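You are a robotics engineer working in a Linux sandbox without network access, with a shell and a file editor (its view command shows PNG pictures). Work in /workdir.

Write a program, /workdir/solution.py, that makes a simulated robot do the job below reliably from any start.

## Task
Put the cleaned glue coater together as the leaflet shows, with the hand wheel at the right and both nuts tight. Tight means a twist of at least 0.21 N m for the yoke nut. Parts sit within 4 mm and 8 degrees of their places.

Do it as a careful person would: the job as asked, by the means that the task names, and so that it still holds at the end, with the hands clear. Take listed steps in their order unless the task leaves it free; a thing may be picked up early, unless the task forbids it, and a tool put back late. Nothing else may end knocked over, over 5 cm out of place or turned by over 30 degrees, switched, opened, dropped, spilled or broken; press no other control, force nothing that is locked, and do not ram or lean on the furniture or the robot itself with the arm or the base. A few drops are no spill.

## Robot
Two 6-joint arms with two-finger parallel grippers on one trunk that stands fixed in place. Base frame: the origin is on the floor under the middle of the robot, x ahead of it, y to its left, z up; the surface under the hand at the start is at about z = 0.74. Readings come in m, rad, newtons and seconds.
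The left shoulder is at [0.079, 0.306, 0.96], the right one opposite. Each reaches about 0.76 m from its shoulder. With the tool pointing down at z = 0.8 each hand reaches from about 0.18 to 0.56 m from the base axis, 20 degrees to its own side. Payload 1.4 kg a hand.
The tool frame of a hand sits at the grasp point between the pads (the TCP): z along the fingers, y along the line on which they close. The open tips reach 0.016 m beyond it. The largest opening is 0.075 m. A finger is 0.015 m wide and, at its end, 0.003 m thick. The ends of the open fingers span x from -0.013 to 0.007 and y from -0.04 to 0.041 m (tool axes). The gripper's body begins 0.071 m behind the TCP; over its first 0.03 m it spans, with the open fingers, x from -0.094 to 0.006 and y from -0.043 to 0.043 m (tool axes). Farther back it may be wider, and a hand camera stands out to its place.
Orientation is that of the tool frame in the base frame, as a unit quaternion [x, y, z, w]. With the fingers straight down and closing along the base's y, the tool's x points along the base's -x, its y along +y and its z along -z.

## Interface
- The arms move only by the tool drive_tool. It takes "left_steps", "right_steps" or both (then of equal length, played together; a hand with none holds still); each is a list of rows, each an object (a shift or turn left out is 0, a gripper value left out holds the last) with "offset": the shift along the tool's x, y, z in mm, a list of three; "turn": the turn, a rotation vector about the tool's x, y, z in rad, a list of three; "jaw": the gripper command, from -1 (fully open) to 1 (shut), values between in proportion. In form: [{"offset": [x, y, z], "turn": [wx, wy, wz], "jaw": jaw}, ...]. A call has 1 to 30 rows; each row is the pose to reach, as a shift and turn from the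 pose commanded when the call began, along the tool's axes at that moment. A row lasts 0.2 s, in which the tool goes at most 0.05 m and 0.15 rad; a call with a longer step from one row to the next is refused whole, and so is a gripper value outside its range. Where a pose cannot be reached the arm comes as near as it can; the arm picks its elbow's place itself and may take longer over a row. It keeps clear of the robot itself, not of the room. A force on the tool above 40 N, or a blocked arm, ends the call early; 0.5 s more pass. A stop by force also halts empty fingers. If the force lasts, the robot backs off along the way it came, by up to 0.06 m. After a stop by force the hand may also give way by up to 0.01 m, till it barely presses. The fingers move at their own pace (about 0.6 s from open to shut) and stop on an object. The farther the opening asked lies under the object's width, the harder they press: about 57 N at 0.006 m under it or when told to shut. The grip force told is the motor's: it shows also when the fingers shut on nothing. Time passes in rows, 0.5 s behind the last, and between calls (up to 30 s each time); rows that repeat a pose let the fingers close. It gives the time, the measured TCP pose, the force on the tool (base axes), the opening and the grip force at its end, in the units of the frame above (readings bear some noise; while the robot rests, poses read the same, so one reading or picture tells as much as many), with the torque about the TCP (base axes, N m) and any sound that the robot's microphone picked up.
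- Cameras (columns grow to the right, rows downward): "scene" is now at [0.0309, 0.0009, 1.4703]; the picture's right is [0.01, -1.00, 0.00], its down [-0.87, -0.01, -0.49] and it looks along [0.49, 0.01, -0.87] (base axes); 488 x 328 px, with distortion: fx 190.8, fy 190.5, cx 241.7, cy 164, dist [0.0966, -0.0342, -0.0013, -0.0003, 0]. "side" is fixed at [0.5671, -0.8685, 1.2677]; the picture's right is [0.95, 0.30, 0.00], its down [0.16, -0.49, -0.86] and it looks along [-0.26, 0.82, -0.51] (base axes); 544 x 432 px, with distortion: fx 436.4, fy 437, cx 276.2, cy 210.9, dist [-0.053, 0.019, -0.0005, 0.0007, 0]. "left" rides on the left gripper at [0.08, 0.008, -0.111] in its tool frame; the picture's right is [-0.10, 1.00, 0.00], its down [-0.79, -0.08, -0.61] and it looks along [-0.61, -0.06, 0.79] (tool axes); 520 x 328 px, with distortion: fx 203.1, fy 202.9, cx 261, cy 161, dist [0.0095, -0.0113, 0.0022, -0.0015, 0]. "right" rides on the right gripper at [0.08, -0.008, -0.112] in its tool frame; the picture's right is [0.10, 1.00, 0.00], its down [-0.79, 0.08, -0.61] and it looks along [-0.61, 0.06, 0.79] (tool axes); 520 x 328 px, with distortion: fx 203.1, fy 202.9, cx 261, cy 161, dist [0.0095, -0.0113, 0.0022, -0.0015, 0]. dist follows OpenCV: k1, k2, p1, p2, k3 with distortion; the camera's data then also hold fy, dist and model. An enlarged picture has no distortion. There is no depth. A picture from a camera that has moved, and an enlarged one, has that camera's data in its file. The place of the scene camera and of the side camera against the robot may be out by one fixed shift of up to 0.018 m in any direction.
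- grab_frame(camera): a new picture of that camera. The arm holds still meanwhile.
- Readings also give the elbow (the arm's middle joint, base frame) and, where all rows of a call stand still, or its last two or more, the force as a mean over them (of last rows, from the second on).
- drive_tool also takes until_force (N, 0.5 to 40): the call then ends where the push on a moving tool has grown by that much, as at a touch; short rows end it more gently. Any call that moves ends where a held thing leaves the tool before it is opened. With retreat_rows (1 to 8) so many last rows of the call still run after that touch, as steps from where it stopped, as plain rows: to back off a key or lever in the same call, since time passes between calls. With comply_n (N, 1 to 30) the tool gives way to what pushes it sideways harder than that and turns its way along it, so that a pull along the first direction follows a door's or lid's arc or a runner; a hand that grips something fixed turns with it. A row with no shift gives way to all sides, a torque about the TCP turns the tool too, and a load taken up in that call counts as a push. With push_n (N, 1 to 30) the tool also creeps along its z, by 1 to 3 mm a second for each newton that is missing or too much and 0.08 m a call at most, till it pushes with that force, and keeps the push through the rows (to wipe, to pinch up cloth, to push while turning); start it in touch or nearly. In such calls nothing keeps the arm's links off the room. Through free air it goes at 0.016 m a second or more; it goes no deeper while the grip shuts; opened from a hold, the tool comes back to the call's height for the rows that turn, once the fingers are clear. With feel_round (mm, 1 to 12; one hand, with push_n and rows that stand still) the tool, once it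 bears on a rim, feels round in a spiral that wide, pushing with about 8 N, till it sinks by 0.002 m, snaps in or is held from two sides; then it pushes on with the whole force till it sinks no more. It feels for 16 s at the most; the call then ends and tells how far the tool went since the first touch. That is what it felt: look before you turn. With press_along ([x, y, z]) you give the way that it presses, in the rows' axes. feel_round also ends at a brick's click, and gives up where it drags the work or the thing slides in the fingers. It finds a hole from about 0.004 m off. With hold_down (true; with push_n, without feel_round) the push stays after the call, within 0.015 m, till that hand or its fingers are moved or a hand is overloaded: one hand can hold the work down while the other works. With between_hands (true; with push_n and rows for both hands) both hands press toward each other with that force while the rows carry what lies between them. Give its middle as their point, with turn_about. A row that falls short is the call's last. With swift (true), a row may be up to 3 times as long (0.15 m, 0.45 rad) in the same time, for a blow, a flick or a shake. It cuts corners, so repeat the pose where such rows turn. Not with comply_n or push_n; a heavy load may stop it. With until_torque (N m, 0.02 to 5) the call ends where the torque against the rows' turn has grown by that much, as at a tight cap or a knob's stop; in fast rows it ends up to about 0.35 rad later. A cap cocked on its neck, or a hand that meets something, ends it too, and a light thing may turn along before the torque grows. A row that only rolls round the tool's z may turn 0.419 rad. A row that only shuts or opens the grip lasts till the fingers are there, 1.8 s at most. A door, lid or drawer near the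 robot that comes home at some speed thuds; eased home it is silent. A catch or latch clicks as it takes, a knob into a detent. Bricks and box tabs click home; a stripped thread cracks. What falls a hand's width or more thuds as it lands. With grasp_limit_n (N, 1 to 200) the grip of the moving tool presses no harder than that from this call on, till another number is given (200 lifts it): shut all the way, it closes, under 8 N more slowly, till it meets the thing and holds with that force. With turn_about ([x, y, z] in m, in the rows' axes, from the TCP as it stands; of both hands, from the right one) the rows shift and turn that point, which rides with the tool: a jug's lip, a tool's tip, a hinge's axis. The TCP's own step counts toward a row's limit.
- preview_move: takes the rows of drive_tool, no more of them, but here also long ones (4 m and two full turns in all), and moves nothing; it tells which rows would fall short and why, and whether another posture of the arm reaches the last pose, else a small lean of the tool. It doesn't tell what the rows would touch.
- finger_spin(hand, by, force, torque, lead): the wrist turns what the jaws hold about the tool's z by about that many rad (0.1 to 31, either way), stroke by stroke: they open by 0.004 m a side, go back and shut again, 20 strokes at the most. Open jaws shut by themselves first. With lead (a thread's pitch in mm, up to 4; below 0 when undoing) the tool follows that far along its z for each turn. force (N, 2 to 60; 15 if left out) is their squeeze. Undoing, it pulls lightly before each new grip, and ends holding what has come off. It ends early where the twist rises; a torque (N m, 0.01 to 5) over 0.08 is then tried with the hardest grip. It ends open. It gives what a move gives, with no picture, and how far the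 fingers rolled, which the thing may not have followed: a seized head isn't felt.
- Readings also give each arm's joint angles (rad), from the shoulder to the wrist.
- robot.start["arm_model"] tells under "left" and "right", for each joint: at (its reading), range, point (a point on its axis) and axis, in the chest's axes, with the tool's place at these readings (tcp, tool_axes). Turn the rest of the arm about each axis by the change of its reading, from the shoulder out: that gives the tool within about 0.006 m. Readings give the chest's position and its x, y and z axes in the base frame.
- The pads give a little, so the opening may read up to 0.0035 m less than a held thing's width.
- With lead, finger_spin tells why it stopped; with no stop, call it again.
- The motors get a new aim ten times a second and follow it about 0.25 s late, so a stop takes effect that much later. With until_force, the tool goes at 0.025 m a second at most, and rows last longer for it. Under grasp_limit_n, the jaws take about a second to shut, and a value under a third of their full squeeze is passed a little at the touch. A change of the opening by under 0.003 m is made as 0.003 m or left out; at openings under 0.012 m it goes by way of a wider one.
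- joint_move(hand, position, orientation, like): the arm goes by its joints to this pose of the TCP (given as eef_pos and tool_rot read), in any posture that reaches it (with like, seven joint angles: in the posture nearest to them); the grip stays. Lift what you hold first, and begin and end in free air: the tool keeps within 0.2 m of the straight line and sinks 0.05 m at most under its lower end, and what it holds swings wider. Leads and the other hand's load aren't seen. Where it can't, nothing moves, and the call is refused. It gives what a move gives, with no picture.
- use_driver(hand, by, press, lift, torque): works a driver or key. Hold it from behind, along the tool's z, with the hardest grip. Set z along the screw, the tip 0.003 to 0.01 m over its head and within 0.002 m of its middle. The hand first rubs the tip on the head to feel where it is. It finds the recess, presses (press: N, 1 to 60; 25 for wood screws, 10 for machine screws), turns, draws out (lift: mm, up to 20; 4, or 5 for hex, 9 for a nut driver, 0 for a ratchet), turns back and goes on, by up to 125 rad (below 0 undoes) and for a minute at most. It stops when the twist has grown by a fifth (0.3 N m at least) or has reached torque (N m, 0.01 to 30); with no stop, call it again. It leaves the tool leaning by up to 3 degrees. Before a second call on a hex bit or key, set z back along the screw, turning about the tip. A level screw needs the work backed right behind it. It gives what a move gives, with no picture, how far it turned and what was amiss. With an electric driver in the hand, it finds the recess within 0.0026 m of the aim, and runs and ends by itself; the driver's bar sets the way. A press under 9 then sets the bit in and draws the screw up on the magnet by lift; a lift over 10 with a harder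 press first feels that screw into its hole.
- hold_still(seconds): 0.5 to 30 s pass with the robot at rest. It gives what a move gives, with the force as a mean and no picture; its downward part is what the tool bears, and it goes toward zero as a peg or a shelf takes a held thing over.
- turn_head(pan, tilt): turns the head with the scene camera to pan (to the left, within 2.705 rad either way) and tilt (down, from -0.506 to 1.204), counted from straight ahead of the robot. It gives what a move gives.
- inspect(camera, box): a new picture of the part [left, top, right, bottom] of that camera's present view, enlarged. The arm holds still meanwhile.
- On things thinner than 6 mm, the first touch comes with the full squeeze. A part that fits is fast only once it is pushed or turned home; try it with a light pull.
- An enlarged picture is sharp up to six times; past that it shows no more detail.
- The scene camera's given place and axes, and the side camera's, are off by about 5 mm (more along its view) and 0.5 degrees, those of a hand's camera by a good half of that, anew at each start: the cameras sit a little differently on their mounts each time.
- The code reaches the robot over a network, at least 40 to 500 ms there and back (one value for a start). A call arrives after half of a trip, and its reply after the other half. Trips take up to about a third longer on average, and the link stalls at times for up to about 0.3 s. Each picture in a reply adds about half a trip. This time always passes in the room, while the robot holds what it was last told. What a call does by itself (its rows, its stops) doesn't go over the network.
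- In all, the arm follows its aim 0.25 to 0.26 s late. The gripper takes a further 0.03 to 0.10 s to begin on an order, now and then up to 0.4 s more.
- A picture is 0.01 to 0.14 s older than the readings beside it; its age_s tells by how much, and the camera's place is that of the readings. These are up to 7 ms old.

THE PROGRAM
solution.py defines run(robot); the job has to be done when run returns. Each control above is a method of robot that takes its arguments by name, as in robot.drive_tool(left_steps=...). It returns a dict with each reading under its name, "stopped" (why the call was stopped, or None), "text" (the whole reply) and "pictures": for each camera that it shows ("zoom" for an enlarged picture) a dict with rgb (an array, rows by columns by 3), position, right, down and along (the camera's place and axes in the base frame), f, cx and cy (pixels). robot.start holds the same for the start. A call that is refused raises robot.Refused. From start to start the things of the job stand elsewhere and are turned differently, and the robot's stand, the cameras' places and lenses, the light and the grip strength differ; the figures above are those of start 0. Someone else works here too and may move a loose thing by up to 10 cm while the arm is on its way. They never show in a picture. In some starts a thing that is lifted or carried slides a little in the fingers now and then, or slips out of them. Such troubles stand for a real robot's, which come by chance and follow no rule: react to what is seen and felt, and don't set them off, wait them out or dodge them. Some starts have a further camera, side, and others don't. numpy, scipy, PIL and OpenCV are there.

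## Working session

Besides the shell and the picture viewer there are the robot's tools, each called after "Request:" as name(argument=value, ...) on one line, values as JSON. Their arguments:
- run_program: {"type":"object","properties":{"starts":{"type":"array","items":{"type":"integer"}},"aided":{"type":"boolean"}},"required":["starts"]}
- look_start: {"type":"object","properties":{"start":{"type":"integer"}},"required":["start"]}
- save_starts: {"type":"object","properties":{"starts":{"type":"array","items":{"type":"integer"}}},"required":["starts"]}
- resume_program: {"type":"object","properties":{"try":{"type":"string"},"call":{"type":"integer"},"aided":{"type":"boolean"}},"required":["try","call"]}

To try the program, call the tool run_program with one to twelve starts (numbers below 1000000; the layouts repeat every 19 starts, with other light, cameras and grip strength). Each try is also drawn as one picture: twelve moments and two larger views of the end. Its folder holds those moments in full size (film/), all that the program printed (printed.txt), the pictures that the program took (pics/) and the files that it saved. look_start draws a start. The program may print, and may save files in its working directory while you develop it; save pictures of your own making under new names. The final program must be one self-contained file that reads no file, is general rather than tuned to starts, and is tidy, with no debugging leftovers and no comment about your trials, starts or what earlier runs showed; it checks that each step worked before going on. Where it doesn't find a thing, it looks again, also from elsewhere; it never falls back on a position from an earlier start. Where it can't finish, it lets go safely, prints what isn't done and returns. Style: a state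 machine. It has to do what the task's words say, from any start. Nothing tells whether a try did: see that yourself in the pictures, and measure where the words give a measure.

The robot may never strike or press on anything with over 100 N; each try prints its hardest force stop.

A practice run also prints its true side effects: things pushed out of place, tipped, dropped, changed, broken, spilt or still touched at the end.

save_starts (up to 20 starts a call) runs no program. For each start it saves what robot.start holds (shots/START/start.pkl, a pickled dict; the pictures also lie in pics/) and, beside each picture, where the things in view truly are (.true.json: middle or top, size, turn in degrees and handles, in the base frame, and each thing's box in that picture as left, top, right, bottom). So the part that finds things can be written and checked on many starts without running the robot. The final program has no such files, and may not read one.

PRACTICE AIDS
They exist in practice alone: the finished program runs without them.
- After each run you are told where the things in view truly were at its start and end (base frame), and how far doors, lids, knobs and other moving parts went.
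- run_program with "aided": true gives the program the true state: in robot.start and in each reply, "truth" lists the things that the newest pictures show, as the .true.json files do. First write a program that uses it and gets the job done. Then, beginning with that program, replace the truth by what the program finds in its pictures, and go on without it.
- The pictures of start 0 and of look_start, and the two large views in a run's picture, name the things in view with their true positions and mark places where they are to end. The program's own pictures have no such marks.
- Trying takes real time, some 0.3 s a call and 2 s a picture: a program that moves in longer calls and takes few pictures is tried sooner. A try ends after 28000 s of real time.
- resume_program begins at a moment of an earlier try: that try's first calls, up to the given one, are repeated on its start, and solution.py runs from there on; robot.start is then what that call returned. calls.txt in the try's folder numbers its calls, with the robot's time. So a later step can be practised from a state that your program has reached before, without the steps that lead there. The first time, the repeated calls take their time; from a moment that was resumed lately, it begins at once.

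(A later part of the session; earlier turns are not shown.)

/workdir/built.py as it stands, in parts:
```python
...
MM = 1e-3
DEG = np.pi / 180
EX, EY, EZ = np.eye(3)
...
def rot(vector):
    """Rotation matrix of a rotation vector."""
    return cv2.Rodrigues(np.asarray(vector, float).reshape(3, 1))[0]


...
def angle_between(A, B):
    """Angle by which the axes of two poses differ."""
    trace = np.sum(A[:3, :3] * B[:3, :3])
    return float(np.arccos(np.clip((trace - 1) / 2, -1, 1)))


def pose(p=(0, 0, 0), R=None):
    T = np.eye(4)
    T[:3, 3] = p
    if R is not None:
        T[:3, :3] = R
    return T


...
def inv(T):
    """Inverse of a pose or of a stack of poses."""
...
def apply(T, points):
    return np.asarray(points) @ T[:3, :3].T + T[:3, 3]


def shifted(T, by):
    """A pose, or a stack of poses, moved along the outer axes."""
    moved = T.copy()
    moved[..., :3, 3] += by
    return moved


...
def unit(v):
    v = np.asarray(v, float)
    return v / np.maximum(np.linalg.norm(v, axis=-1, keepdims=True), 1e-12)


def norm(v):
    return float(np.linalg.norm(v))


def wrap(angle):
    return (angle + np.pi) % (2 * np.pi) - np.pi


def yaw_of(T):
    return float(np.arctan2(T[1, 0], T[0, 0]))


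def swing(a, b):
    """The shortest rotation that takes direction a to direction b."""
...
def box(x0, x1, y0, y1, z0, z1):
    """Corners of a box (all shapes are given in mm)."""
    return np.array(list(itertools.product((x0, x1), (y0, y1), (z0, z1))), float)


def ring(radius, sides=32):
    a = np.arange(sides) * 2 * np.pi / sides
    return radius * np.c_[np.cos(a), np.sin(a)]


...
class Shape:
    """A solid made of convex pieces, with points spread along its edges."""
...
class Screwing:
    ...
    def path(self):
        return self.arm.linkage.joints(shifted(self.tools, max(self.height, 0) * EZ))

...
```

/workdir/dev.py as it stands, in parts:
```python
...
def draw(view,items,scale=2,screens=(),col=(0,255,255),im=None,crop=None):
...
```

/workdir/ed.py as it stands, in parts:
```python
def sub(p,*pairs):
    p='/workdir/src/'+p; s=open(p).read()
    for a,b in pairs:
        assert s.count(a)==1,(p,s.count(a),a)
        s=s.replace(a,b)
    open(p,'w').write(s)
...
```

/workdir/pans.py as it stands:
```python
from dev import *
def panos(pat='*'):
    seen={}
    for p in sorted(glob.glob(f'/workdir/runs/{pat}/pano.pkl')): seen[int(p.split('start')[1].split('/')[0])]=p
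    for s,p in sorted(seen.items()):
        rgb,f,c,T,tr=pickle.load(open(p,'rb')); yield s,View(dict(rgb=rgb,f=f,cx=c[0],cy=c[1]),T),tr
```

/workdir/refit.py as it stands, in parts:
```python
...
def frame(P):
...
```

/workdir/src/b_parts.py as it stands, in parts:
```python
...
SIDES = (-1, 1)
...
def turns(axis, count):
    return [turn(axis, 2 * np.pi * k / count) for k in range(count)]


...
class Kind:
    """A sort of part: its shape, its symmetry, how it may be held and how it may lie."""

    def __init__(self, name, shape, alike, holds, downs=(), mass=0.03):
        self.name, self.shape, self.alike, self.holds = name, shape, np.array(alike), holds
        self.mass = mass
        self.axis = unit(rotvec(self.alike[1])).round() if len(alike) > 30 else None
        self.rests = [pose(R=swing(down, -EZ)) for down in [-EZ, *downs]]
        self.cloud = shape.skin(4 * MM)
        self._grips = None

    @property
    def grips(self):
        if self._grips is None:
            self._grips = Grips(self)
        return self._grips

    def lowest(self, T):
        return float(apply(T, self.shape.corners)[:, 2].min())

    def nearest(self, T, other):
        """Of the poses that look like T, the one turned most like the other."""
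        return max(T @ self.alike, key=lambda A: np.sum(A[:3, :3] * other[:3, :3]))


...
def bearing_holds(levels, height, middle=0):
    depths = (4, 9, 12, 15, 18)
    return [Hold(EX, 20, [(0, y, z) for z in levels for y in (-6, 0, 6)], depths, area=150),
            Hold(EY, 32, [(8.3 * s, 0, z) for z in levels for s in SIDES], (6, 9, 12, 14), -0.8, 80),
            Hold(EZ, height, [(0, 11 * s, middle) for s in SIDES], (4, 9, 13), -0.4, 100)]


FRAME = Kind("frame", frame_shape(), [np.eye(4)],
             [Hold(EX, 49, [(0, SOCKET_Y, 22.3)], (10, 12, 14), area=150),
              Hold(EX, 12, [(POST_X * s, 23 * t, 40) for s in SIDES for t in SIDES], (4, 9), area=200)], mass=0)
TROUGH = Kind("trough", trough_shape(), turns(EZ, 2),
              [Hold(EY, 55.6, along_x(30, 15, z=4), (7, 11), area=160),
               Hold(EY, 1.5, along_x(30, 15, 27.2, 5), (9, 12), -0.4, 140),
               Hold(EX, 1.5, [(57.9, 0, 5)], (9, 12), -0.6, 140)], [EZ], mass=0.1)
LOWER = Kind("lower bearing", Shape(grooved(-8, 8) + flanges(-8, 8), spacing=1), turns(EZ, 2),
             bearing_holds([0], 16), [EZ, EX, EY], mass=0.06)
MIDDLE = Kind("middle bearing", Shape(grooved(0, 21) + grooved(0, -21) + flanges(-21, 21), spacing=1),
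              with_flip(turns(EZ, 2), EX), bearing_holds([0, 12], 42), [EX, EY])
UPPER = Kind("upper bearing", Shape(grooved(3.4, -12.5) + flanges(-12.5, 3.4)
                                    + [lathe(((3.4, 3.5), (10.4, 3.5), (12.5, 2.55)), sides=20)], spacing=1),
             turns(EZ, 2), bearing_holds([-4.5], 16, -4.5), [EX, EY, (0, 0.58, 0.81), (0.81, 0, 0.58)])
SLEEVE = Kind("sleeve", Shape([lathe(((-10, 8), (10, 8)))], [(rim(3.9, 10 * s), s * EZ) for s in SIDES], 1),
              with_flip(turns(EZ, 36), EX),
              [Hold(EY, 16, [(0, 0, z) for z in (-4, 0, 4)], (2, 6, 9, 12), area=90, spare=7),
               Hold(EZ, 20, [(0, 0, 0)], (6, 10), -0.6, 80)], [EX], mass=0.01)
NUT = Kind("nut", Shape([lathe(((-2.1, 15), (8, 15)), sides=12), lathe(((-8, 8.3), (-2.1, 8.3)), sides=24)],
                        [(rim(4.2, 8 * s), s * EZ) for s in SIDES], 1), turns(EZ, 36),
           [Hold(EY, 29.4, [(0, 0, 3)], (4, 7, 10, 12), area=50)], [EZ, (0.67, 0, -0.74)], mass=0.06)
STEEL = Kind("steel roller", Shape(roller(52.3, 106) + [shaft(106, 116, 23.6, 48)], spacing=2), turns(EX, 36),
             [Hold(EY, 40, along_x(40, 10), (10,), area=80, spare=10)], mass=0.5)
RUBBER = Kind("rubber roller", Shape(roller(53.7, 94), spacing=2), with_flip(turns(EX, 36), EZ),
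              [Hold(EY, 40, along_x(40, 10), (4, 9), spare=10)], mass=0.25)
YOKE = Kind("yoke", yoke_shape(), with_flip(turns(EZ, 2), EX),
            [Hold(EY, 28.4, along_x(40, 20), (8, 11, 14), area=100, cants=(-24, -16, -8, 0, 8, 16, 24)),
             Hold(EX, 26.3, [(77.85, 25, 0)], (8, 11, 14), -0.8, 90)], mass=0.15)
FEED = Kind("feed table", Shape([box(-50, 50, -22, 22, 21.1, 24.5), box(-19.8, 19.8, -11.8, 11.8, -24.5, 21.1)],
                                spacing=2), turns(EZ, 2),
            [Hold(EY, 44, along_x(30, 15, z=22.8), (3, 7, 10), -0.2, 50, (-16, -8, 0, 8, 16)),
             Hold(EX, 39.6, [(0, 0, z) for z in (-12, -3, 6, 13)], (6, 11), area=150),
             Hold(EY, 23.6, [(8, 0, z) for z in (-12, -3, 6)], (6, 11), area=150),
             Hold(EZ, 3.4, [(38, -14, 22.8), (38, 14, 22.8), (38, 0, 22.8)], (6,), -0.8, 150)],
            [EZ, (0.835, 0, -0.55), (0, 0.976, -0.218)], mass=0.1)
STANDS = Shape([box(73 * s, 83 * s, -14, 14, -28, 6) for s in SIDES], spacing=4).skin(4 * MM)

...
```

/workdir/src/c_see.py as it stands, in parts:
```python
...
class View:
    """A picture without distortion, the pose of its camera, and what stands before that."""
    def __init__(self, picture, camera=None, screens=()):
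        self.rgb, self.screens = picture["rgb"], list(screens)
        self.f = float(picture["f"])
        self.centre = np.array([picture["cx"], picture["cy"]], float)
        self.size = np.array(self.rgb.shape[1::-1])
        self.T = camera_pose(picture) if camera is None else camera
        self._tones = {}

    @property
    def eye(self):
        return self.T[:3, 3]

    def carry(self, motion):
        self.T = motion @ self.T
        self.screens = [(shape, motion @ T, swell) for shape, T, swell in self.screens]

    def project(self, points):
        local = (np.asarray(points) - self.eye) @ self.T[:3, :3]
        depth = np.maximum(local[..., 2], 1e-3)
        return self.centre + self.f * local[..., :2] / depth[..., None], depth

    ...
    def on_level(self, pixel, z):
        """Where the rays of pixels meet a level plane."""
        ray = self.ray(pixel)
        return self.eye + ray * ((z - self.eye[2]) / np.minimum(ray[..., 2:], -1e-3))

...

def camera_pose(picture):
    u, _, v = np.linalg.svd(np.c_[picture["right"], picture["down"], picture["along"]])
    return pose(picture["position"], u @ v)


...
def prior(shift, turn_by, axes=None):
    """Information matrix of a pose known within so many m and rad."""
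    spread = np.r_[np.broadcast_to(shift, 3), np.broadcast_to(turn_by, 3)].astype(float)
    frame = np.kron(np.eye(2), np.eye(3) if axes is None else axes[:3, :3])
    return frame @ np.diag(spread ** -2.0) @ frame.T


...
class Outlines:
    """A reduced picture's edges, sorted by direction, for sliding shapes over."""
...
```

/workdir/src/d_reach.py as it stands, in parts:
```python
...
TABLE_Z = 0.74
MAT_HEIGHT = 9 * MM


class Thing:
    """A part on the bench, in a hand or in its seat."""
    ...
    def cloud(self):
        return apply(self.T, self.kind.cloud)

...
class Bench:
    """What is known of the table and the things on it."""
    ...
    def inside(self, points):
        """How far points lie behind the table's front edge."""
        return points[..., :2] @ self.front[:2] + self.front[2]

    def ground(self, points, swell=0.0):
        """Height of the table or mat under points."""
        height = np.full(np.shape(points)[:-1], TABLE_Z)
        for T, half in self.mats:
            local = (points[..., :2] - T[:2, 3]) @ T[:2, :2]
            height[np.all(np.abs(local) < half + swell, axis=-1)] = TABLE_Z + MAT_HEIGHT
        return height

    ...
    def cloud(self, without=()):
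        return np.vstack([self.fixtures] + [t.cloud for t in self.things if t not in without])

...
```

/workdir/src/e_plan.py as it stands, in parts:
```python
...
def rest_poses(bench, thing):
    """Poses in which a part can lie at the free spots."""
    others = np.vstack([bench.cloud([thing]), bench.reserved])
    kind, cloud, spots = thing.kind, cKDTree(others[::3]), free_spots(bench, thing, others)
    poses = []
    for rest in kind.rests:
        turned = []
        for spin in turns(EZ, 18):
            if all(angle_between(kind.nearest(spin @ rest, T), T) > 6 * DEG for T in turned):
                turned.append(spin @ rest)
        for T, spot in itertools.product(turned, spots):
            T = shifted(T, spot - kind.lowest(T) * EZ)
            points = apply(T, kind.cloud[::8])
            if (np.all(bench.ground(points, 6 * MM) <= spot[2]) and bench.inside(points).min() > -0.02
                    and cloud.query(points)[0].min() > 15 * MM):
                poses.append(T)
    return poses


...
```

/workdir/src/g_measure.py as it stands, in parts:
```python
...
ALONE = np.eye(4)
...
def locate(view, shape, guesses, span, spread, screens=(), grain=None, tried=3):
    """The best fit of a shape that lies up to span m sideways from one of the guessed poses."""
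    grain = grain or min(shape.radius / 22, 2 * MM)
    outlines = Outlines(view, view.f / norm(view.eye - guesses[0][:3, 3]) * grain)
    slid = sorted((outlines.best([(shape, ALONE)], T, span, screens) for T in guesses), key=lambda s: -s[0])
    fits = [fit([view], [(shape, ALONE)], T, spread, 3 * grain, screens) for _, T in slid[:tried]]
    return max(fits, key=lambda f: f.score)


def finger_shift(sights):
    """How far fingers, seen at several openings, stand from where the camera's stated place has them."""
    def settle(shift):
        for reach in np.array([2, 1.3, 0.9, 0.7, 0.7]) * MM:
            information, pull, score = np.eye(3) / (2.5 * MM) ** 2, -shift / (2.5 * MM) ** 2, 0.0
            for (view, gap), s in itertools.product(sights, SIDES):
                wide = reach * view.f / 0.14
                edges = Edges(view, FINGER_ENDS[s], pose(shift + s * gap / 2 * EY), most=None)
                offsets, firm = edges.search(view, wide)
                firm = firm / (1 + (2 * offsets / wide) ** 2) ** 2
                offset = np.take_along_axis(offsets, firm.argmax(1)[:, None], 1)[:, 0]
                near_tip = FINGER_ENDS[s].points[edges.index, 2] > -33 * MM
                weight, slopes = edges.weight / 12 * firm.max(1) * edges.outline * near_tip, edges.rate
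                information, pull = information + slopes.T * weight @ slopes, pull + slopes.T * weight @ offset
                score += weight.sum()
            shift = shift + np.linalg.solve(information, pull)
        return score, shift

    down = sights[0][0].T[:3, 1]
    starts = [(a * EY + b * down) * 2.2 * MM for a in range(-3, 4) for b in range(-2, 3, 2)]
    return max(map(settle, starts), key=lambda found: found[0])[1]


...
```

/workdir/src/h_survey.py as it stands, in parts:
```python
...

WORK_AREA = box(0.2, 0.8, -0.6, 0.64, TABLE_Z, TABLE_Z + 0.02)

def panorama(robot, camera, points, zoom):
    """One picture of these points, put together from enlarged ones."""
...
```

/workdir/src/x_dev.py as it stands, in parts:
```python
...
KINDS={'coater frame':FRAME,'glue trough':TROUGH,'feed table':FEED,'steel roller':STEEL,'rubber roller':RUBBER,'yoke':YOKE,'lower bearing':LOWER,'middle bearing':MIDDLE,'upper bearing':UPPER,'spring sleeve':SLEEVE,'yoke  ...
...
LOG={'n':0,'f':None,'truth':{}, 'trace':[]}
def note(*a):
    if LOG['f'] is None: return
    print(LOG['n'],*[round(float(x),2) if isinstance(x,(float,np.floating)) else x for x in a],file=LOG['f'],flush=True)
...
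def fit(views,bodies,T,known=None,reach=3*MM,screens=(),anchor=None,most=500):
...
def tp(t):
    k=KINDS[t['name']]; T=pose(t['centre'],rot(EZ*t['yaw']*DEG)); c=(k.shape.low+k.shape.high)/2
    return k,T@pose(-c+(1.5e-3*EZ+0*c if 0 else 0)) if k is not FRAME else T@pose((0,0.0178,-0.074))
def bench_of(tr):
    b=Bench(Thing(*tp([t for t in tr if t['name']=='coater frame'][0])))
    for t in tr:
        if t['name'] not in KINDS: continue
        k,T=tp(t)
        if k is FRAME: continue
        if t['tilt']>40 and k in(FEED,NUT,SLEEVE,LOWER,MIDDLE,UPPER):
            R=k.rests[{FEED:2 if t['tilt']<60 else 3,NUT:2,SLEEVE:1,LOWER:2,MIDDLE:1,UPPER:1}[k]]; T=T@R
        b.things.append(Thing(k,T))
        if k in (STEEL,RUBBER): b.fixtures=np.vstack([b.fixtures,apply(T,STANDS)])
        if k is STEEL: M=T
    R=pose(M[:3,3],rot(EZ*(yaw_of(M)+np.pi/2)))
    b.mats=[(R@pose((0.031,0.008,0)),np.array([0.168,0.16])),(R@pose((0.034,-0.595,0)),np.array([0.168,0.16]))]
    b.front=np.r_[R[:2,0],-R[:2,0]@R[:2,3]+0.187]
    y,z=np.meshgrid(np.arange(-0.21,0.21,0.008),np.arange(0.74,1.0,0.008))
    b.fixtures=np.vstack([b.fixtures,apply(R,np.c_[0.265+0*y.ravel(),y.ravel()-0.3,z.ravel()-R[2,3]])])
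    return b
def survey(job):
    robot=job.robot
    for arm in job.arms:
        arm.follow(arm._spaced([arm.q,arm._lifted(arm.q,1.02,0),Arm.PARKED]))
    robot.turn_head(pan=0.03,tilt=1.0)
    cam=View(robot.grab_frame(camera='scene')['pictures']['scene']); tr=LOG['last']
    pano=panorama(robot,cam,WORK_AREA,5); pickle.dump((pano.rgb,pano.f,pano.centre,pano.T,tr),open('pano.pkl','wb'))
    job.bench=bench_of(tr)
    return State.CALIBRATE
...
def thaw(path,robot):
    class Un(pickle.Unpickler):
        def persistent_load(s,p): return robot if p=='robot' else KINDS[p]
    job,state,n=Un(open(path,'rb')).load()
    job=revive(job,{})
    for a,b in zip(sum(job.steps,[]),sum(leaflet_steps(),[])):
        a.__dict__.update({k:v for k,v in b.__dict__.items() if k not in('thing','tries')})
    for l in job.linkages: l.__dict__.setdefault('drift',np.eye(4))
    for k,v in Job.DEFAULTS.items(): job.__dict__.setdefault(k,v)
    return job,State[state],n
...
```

```bash
cd /workdir; cat >> src/h_survey.py <<'EOF'


def from_above(view):
    """The level of the mats in a view, as a far camera straight above would see it."""
    level, size = TABLE_Z + MAT_HEIGHT, np.array([720, 400])
    top = View({"rgb": np.zeros((*size[::-1], 3), np.uint8), "f": 5000, "cx": size[0] / 2, "cy": size[1] / 2},
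               pose((0.52, 0.03, level + 10), np.c_[-EY, -EX, -EZ]))
    grid = np.stack(np.meshgrid(*map(np.arange, size)), -1)
    pixels = view.project(top.on_level(grid, level))[0].astype(np.float32)
    top.rgb = cv2.remap(cv2.GaussianBlur(view.rgb, (0, 0), 0.8), pixels, None, cv2.INTER_LINEAR,
                        borderMode=cv2.BORDER_REPLICATE)
    return top


def silhouette(view, shape, T):
    """Which pixels of a view a placed shape covers."""
    mask = np.zeros(view.size[::-1], np.uint8)
    for piece in shape.pieces:
        pixels, depth = view.project(apply(T, piece))
        if depth.min() > 0.01:
            cv2.fillConvexPoly(mask, cv2.convexHull(np.round(pixels).astype(np.int32)), 1)
    return mask


def disc(radius):
    return cv2.getStructuringElement(cv2.MORPH_ELLIPSE, (2 * int(radius) + 1,) * 2)


def level(T, z=TABLE_Z):
    """The upright pose at a height that is nearest to a pose."""
    return pose(np.r_[T[:2, 3], z], rot(EZ * yaw_of(T)))


def spot_frame(view):
    """The pose of the frame, the largest green thing in the work area, or None.

    The view is carried so that the frame stands level on the table.
    """
    area = silhouette(view, WORK_AREA, ALONE) > 0
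    colours = view.tones() - np.median(view.tones()[area], 0)
    green = area & (colours[..., 1] < -0.3) & (colours[..., 2] > 0.9 * colours[..., 1])
    count, _, stats, middles = cv2.connectedComponentsWithStats(
        cv2.morphologyEx(green.astype(np.uint8), cv2.MORPH_OPEN, disc(2)))
    for blob in np.argsort(-stats[1:, cv2.CC_STAT_AREA])[:3] + 1:
        middle = pose(view.on_level(middles[blob], TABLE_Z + 0.025) - 0.025 * EZ)
        guesses = [middle @ spin @ pose(0.018 * EY) for spin in turns(EZ, 60)]
        found = locate(view, FRAME.shape, guesses, 0.04, prior(0.015, (0.01, 0.01, 0.1)), grain=3 * MM, tried=5)
        note("spot frame", found.share, found.T[:3, 3], yaw_of(found.T) / DEG)
        if found.share > 0.5:
            view.carry(level(found.T) @ inv(found.T))
            return level(found.T)
    return None


def spot_mats(view, frame):
    """The poses of the mats on either side of the frame."""
    outlines, mats = Outlines(from_above(view), 2), []
    for side in SIDES:
        guesses = [pose((0.48, 0.05 + 0.3 * side, TABLE_Z), rot(EZ * a * DEG)) for a in np.arange(-24, 24.1, 1.5)]
        T = max((outlines.best([(MAT, ALONE)], T, 0.2, most=220) for T in guesses), key=lambda s: s[0])[1]
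        found = fit([view], [(MAT, ALONE)], level(T), prior((0.01, 0.01, 0.002), (0.004, 0.004, 0.03)), 10 * MM,
                    [(FRAME.shape, frame, 0)])
        note("mat", found.share, found.T[:3, 3], yaw_of(found.T) / DEG)
        if found.share > 0.15:
            mats.append(level(found.T))
    return mats


class Scan:
    """A view of the bench, its colours against those of the mats, and where it shows more than wood."""

    def __init__(self, view, bench):
        self.view, self.bench = view, bench
        tones, area = view.tones(), silhouette(view, WORK_AREA, ALONE)
        covered = sum((silhouette(view, shape, T) for shape, T, _ in view.screens), 0 * area) > 0
        on_mat = sum((silhouette(view, MAT, T) for T in bench.mats), 0 * area) > 0
        near = cv2.dilate(on_mat.astype(np.uint8), disc(20)) > 0
        mat, table = (np.median(tones[m & ~covered] if (m & ~covered).sum() > 500 else tones[~covered], 0)
                      for m in (on_mat, near & ~on_mat))
        self.colours = tones - mat
        apart = [tones - wood for wood in (mat, table)]
        apart = np.min([np.hypot(np.hypot(d[..., 1] / 0.065, d[..., 2] / 0.085),
                                 np.maximum(d[..., 0] / 0.3, -d[..., 0] / 0.6)) for d in apart], 0)
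        self.odd = np.clip(1.25 * (apart - 1), 0, 1) * ~covered
        self.unknown = self.odd.copy()

    def explain(self, shape, T):
        self.unknown *= 1 - cv2.dilate(silhouette(self.view, shape, T), disc(2))

    def table_edge(self):
        """The line (normal and offset) along which the wood ends toward the robot."""
        y, best = np.arange(-0.35, 0.45, 0.01), []
        for angle, x in itertools.product(np.arange(-25, 25.1, 1) * DEG, np.arange(0.16, 0.42, 0.004)):
            line = np.c_[x - y * np.tan(angle), y, np.full(len(y), TABLE_Z)]
            pixels = self.view.project(line + np.array([-24, -16, -8, 4, 12, 20])[:, None, None] * MM * EX)[0]
            cols, rows = np.moveaxis(np.clip(pixels, 0, self.view.size - 1).astype(int), -1, 0)
            odd = self.odd[rows, cols].mean(1)
            best.append((odd[:3].sum() - odd[3:].sum(), np.cos(angle), np.sin(angle), -(x + 0.014) * np.cos(angle)))
        return np.array(max(best)[1:])

    def walls(self):
        """Points on upright walls that rise from the foot of every large thing that is no part."""
        bulk = cv2.morphologyEx((self.unknown > 0.3).astype(np.uint8), cv2.MORPH_CLOSE, disc(4))
        bulk = cv2.morphologyEx(bulk, cv2.MORPH_OPEN, disc(0.02 * self.view.f))
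        rows, cols = np.nonzero(bulk[:-1, ::4] > bulk[1:, ::4])
        feet = self.view.on_level(np.c_[4 * cols, rows], TABLE_Z)
        feet = feet[(self.bench.inside(feet) > 0.2) & (feet[:, 0] < 0.9) & (np.abs(feet[:, 1]) < 0.9)]
        return (feet + np.arange(0, 0.3, 0.008)[:, None, None] * EZ).reshape(-1, 3)

    def candidates(self, kind, count):
        """The things of a kind that show best where nothing known stands, with their merit."""
        view, bench = self.view, self.bench
        colour, spread = np.reshape(kind.colour, (2, 3))
        like = self.unknown * np.exp(-0.25 * (((self.colours - colour) / spread) ** 2).sum(2)).astype(np.float32)
        scale = view.f / norm(view.eye - view.on_level(view.centre, TABLE_Z))
        size = np.sort(kind.shape.high - kind.shape.low)[1] * scale
        heat = cv2.GaussianBlur(like, (0, 0), 0.3 * size) * silhouette(view, WORK_AREA, ALONE)
        screens, found = [(t.kind.shape, t.T, 0.8 * MM) for t in bench.things], []
        while len(found) < count + 2 and heat.max() > 0.12:
            row, col = np.unravel_index(heat.argmax(), heat.shape)
            cv2.circle(heat, (int(col), int(row)), int(0.6 * size), 0, -1)
            place = view.on_level((col, row), TABLE_Z + MAT_HEIGHT + 0.5 * size / scale)
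            if bench.inside(place) < -0.03:
                continue
            best = identify(view, bench, kind, place, max(0.5 * kind.shape.radius, 0.01),
                            [s for s in screens if norm(s[1][:3, 3] - place) < 0.25])
            cover = silhouette(view, kind.shape, best.T)
            if cover.any():
                rim_outside = cv2.dilate(cover, disc(0.15 * size + 2)) > cv2.dilate(cover, disc(2))
                found.append((best.share + like[cover > 0].mean() - like[rim_outside].mean(), best.T))
                note("  candidate", kind.name, best.share, like[cover > 0].mean(), like[rim_outside].mean(), best.T[:3, 3])
                heat *= 1 - cv2.dilate(cover, disc(0.2 * size))
        return sorted(found, key=lambda f: -f[0])

    def add_missing(self):
        """Puts on the bench every part that is missing from it and shows in this view."""
        for thing in self.bench.things:
            self.explain(thing.kind.shape, thing.T)
        for kind, count in PARTS:
            count -= sum(t.kind is kind for t in self.bench.things)
            for merit, T in self.candidates(kind, count)[:count] if count else ():
                if merit > 0.75:
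                    self.bench.things.append(Thing(kind, T))
                    self.explain(kind.shape, T)
EOF
cat > /tmp/e5.py <<'EOF'
import sys; sys.path.insert(0,'/workdir')
from ed import *
sub('h_survey.py',('WORK_AREA = box(0.2, 0.8, -0.6, 0.64, TABLE_Z, TABLE_Z + 0.02)','WORK_AREA = Shape([box(200, 800, -620, 700, 740, 760)], spacing=500)'))
sub('x_dev.py',('panorama(robot,cam,WORK_AREA,5)','panorama(robot,cam,WORK_AREA.corners,5)'),
('''b.mats=[(R@pose((0.031,0.008,0)),np.array([0.168,0.16])),(R@pose((0.034,-0.595,0)),np.array([0.168,0.16]))]''','''b.mats=[level(R@pose((0.031,0.008,0))),level(R@pose((0.034,-0.58,0)))]'''),
('''    for l in job.linkages: l.__dict__''','''    job.bench.mats=[m[0] if isinstance(m,tuple) else m for m in job.bench.mats]
    for l in job.linkages: l.__dict__'''))
sub('d_reach.py',('''        for T, half in self.mats:
            local = (points[..., :2] - T[:2, 3]) @ T[:2, :2]
            height[np.all(np.abs(local) < half + swell, axis=-1)]''','''        for T in self.mats:
            local = (points[..., :2] - T[:2, 3]) @ T[:2, :2]
            height[np.all(np.abs(local) < MAT.high[:2] + swell, axis=-1)]'''),
('MAT_HEIGHT = 9 * MM\n','MAT_HEIGHT = 9 * MM\nMAT = Shape([box(-167.5, 167.5, -155, 155, 0, 9)], spacing=6)\n'))
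sub('b_parts.py',('''    """A sort of part: its shape, its symmetry, how it may be held and how it may lie."""

    def __init__(self, name, shape, alike, holds, downs=(), mass=0.03):
        self.name, self.shape, self.alike, self.holds = name, shape, np.array(alike), holds
        self.mass = mass
''','''    """A sort of part: its shape, its symmetry, how it may be held and how it may lie.

    colour gives its tones against those of a mat, and how far they may differ.
    """

    def __init__(self, name, shape, alike, holds, downs=(), mass=0.03, colour=None):
        self.name, self.shape, self.alike, self.holds = name, shape, np.array(alike), holds
        self.mass, self.colour = mass, colour
'''),
('''        self.rests = [pose(R=swing(down, -EZ)) for down in [-EZ, *downs]]
''','''        self.rests = [pose(R=swing(down, -EZ)) for down in [-EZ, *downs]]
        self.stances = []
        for T in (spin @ rest for rest in self.rests for spin in turns(EZ, 36)):
            if all(angle_between(self.nearest(T, other), other) > 6 * DEG for other in self.stances):
                self.stances.append(T)
'''),
('''[EZ], mass=0.1)
LOWER''','''[EZ], 0.1, (-0.2, -0.12, -0.14, 0.5, 0.09, 0.13))
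LOWER'''),
('[EZ, EX, EY], mass=0.06)','[EZ, EX, EY], 0.06, (-0.1, 0.32, 0.62, 0.6, 0.16, 0.25))'),
('bearing_holds([0, 12], 42), [EX, EY])','bearing_holds([0, 12], 42), [EX, EY],\n              colour=(0.5, -0.09, -0.07, 0.35, 0.09, 0.11))'),
('(0.81, 0, 0.58)])','(0.81, 0, 0.58)],\n             colour=(-0.6, -0.16, -0.21, 0.4, 0.09, 0.13))'),
('[EX], mass=0.01)','[EX], 0.01, (-0.4, -0.72, -0.88, 0.6, 0.3, 0.35))'),
('(0.67, 0, -0.74)], mass=0.06)','(0.67, 0, -0.74)], 0.06,\n           (0.1, 0.13, 0.7, 0.7, 0.16, 0.35))'),
('spare=10)], mass=0.5)','spare=10)], mass=0.5,\n             colour=(-0.2, -0.13, -0.17, 0.5, 0.09, 0.13))'),
('spare=10)], mass=0.25)','spare=10)], mass=0.25,\n              colour=(-0.35, 0.9, 0.33, 0.5, 0.3, 0.25))'),
('-0.8, 90)], mass=0.15)','-0.8, 90)], mass=0.15,\n            colour=(0.05, 0.16, 0.92, 0.5, 0.14, 0.28))'),
('(0, 0.976, -0.218)], mass=0.1)\n','''(0, 0.976, -0.218)], 0.1, (0.1, -0.15, -0.19, 0.55, 0.09, 0.12))
PARTS = ((RUBBER, 1), (YOKE, 1), (STEEL, 1), (TROUGH, 1), (FEED, 1), (SLEEVE, 2), (MIDDLE, 2), (UPPER, 2),
         (NUT, 2), (LOWER, 2))
'''))
sub('g_measure.py',('''def finger_shift''','''def identify(view, bench, kind, place, span, screens):
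    """The best fit of a part that lies in any stance, also on the edge of a mat, near a place."""
    ray, leans = unit(place - view.eye), [np.eye(3)]
    around = place + np.c_[ring(min(kind.shape.radius + 0.3 * span, 0.06), 16), np.zeros(16)]
    rise = (bench.ground(around) - TABLE_Z) / MAT_HEIGHT
    if 0 < rise.sum() < 16:
        across = np.cross(unit(rise @ (around - place)), EZ)
        leans += [rot(across * share * min(MAT_HEIGHT / kind.shape.radius, 0.55)) for share in (0.45, 0.9)]
    ground, guesses = TABLE_Z + MAT_HEIGHT * rise.mean(), []
    for lean, stance in itertools.product(leans, kind.stances):
        height = ground - kind.lowest(stance) + 8 * MM * (kind in (STEEL, RUBBER, YOKE))
        guesses.append(pose(view.eye + ray * (height - view.eye[2]) / min(ray[2], -0.2), lean) @ stance)
    return locate(view, kind.shape, guesses, span, prior(4 * MM, 6 * DEG), screens, tried=8)


def finger_shift'''),
('''    grain = grain or min(shape.radius / 22, 2 * MM)
    outlines = Outlines(view, view.f / norm(view.eye - guesses[0][:3, 3]) * grain)
''','''    scale = view.f / norm(view.eye - guesses[0][:3, 3])
    grain = max(grain or min(shape.radius / 22, 2 * MM), 1 / scale)
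    outlines = view.outlines(round(scale * grain * 2) / 2)
'''))
sub('c_see.py',('''        self._tones = {}
''','''        self._tones, self._outlines = {}, {}
'''),('''

def camera_pose''','''
    def outlines(self, shrink):
        if shrink not in self._outlines:
            self._outlines[shrink] = Outlines(self, shrink)
        return self._outlines[shrink]


def camera_pose'''))
sub('e_plan.py',('''    poses = []
    for rest in kind.rests:
        turned = []
        for spin in turns(EZ, 18):
            if all(angle_between(kind.nearest(spin @ rest, T), T) > 6 * DEG for T in turned):
                turned.append(spin @ rest)
        for T, spot in itertools.product(turned, spots):
            T = shifted(T, spot - kind.lowest(T) * EZ)
            points = apply(T, kind.cloud[::8])
            if (np.all(bench.ground(points, 6 * MM) <= spot[2]) and bench.inside(points).min() > -0.02
                    and cloud.query(points)[0].min() > 15 * MM):
                poses.append(T)
''','''    poses = []
    for T, spot in itertools.product(kind.stances[::2], spots):
        T = shifted(T, spot - kind.lowest(T) * EZ)
        points = apply(T, kind.cloud[::8])
        if (np.all(bench.ground(points, 6 * MM) <= spot[2]) and bench.inside(points).min() > -0.02
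                and cloud.query(points)[0].min() > 15 * MM):
            poses.append(T)
'''))
EOF
python3 /tmp/e5.py; cat > det.py <<'EOF'
from pans import *
import dev
verbose='-v' in sys.argv; want=[int(a) for a in sys.argv[1:] if a.isdigit()]
if verbose: LOG['f']=sys.stdout
for s,v,tr in panos():
    if want and s not in want: continue
    t0=time.time(); F=spot_frame(v)
    if F is None: print(s,'NO FRAME'); continue
    b=Bench(Thing(FRAME,F)); b.mats=spot_mats(v,F); t1=time.time()
    sc=Scan(v,b); b.front=sc.table_edge(); sc.add_missing(); W=sc.walls(); t2=time.time()
    TF=tp([t for t in tr if t['name']=='coater frame'][0])[1]; d=TF[:3,3]-F[:3,3]
    out=[]
    for t in tr:
        k=KINDS.get(t['name'])
        if k in (None,FRAME): continue
        e=[norm(apply(x.T,(k.shape.low+k.shape.high)/2)+d-t['centre'])/MM for x in b.things if x.kind is k]
        if min(e,default=99)>9: out.append(f"{t['name']} {min(e,default=99):.0f} at {t['centre']} tilt {t['tilt']}")
    print(s,'frame %.1f deg'%(wrap(yaw_of(F)-yaw_of(TF))/DEG),'mats',[(*m[:2,3].round(3).tolist(),round(yaw_of(m)/DEG)) for m in b.mats],'front',b.front.round(2),len(b.things),'t %.0f %.0f'%(t1-t0,t2-t1),out)
    im=draw(v,[(t.kind.shape,t.T) for t in b.things]+[(MAT,m) for m in b.mats],1)
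    for p in v.project(W[W[:,2]<.745])[0]: cv2.circle(im,tuple(p.astype(int)),3,(0,0,255),-1)
    y=np.array([-.5,.5]); L=v.project(np.c_[(-b.front[2]-b.front[1]*y)/b.front[0],y,[.74,.74]])[0].astype(int); cv2.line(im,tuple(L[0]),tuple(L[1]),(255,0,0),2)
    cv2.imwrite(f'v/det{s}.png',im); cv2.imwrite(f'v/odd{s}.png',(sc.odd*255).astype(np.uint8))
EOF
OMP_NUM_THREADS=1 python3 det.py
```

```text
0 frame 0.4 deg mats [(0.458, -0.29, 0), (0.461, 0.315, 0)] front [ 1.    0.   -0.26] 7 t 2 21 ['feed table 99 at [0.293, 0.121, 0.769] tilt 55', 'steel roller 99 at [0.428, 0.317, 0.777] tilt 9', 'rubber roller 19 at [0.508, 0.329, 0.777] tilt 9', 'yoke 29 at [0.583, 0.319, 0.761] tilt 0', 'middle bearing 99 at [0.372, -0.301, 0.77] tilt 0', 'upper bearing 99 at [0.314, -0.261, 0.761] tilt 0', 'spring sleeve 99 at [0.335, -0.398, 0.759] tilt 0', 'lower bearing 295 at [0.472, -0.147, 0.757] tilt 0', 'middle bearing 99 at [0.466, -0.435, 0.77] tilt 0', 'upper bearing 99 at [0.476, -0.287, 0.761] tilt 0', 'spring sleeve 99 at [0.442, -0.364, 0.759] tilt 0', 'yoke nut 169 at [0.633, -0.232, 0.749] tilt 9', 'yoke nut 260 at [0.555, -0.283, 0.757] tilt 0']
1 frame 0.1 deg mats [(0.445, -0.198, -2), (0.461, 0.404, 0)] front [ 1.    0.   -0.26] 10 t 2 23 ['glue trough 24 at [0.308, 0.561, 0.76] tilt 8', 'feed table 12 at [0.318, 0.332, 0.773] tilt 0', 'steel roller 10 at [0.426, 0.404, 0.777] tilt 9', 'rubber roller 19 at [0.506, 0.415, 0.777] tilt 9', 'yoke 29 at [0.58, 0.405, 0.761] tilt 0', 'middle bearing 99 at [0.329, -0.285, 0.77] tilt 0', 'spring sleeve 99 at [0.487, -0.346, 0.759] tilt 0', 'lower bearing 276 at [0.424, -0.083, 0.757] tilt 0', 'middle bearing 99 at [0.387, -0.323, 0.77] tilt 0', 'spring sleeve 99 at [0.467, -0.287, 0.759] tilt 0', 'yoke nut 99 at [0.779, -0.187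, 0.748] tilt 0', 'yoke nut 99 at [0.575, -0.252, 0.757] tilt 0']
4 frame -0.1 deg mats [(0.467, -0.194, -2), (0.46, 0.407, 0)] front [ 1.    0.   -0.26] 9 t 2 21 ['steel roller 99 at [0.426, 0.404, 0.777] tilt 9', 'rubber roller 20 at [0.506, 0.415, 0.777] tilt 9', 'yoke 28 at [0.58, 0.405, 0.761] tilt 0', 'middle bearing 99 at [0.304, -0.31, 0.77] tilt 0', 'middle bearing 99 at [0.392, -0.222, 0.77] tilt 0', 'upper bearing 197 at [0.527, -0.198, 0.761] tilt 0', 'spring sleeve 49 at [0.407, -0.275, 0.759] tilt 0', 'yoke nut 99 at [0.593, -0.251, 0.757] tilt 0', 'yoke nut 99 at [0.637, -0.307, 0.752] tilt 47']
9 frame 0.3 deg mats [(0.462, -0.291, 0), (0.458, 0.308, 0)] front [ 1.    0.   -0.26] 9 t 2 22 ['glue trough 269 at [0.322, 0.409, 0.76] tilt 0', 'feed table 99 at [0.325, 0.25, 0.773] tilt 0', 'steel roller 99 at [0.426, 0.304, 0.777] tilt 9', 'rubber roller 19 at [0.506, 0.315, 0.777] tilt 9', 'yoke 31 at [0.58, 0.305, 0.761] tilt 0', 'middle bearing 99 at [0.328, -0.201, 0.77] tilt 0', 'upper bearing 834 at [0.483, -0.453, 0.758] tilt 25', 'spring sleeve 99 at [0.278, -0.393, 0.75] tilt 0', 'middle bearing 99 at [0.565, -0.487, 0.75] tilt 90', 'upper bearing 721 at [0.426, -0.347, 0.761] tilt 0', 'spring sleeve 99 at [0.518, -0.409, 0.759] tilt 0', 'yoke nut 241 at [0.687, -0.29, 0.748] tilt 0', 'yoke nut 309 at [0.756, -0.363, 0.748] tilt 0']
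11 frame 0.0 deg mats [(0.453, -0.198, 0), (0.459, 0.372, 0)] front [ 1.    0.   -0.25] 7 t 2 24 ['glue trough 10 at [0.324, 0.551, 0.757] tilt 13', 'feed table 11 at [0.301, 0.294, 0.773] tilt 0', 'steel roller 99 at [0.43, 0.382, 0.777] tilt 9', 'yoke 32 at [0.584, 0.383, 0.761] tilt 0', 'middle bearing 99 at [0.588, -0.322, 0.77] tilt 0', 'upper bearing 99 at [0.396, -0.348, 0.759] tilt 28', 'spring sleeve 99 at [0.289, -0.075, 0.759] tilt 0', 'lower bearing 165 at [0.439, -0.076, 0.757] tilt 0', 'middle bearing 99 at [0.331, -0.331, 0.77] tilt 0', 'upper bearing 99 at [0.419, -0.253, 0.761] tilt 0', 'spring sleeve 99 at [0.475, -0.231, 0.759] tilt 0', 'yoke nut 99 at [0.705, -0.155, 0.748] tilt 0', 'yoke nut 99 at [0.538, -0.195, 0.757] tilt 0']
18 frame -0.5 deg mats [(0.511, -0.242, 0), (0.502, 0.349, -1)] front [ 1.   -0.02 -0.3 ] 10 t 2 18 ['feed table 99 at [0.371, 0.203, 0.773] tilt 0', 'steel roller 99 at [0.476, 0.354, 0.777] tilt 9', 'rubber roller 29 at [0.556, 0.365, 0.777] tilt 9', 'yoke 25 at [0.63, 0.355, 0.761] tilt 0', 'middle bearing 99 at [0.473, -0.202, 0.77] tilt 0', 'spring sleeve 99 at [0.339, -0.399, 0.75] tilt 0', 'middle bearing 99 at [0.43, -0.201, 0.77] tilt 0', 'spring sleeve 99 at [0.507, -0.298, 0.759] tilt 0']
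```

```bash
cd /workdir; ls; wc -l src/*; ls runs | tail -5
```

```text
body_d.pkl
built.py
cal6.pkl
cal6b.pkl
calib.py
calib2.py
calib3.py
calib4.py
conv.py
det.py
dev.py
ed.py
ex
fit_finger.py
fit_finger2.py
fit_frame.py
fit_parts.py
frame_fit.pkl
grip_view.py
kin.py
lagstat.py
layouts.py
lg.py
meas.py
mont.py
notes.sh
pans.py
pics
refit.py
runs
shapes_p.py
shots
solution.py
src
start0
summ.py
v
view.py
   277 src/a_geom.py
   295 src/b_parts.py
   249 src/c_see.py
   262 src/d_reach.py
   286 src/e_plan.py
   261 src/f_arm.py
   243 src/g_measure.py
   177 src/h_survey.py
   181 src/i_fit.py
   218 src/j_job.py
   138 src/x_dev.py
  2587 total
019_start11
020_start11
021_start11
022_start11
023_start11
```

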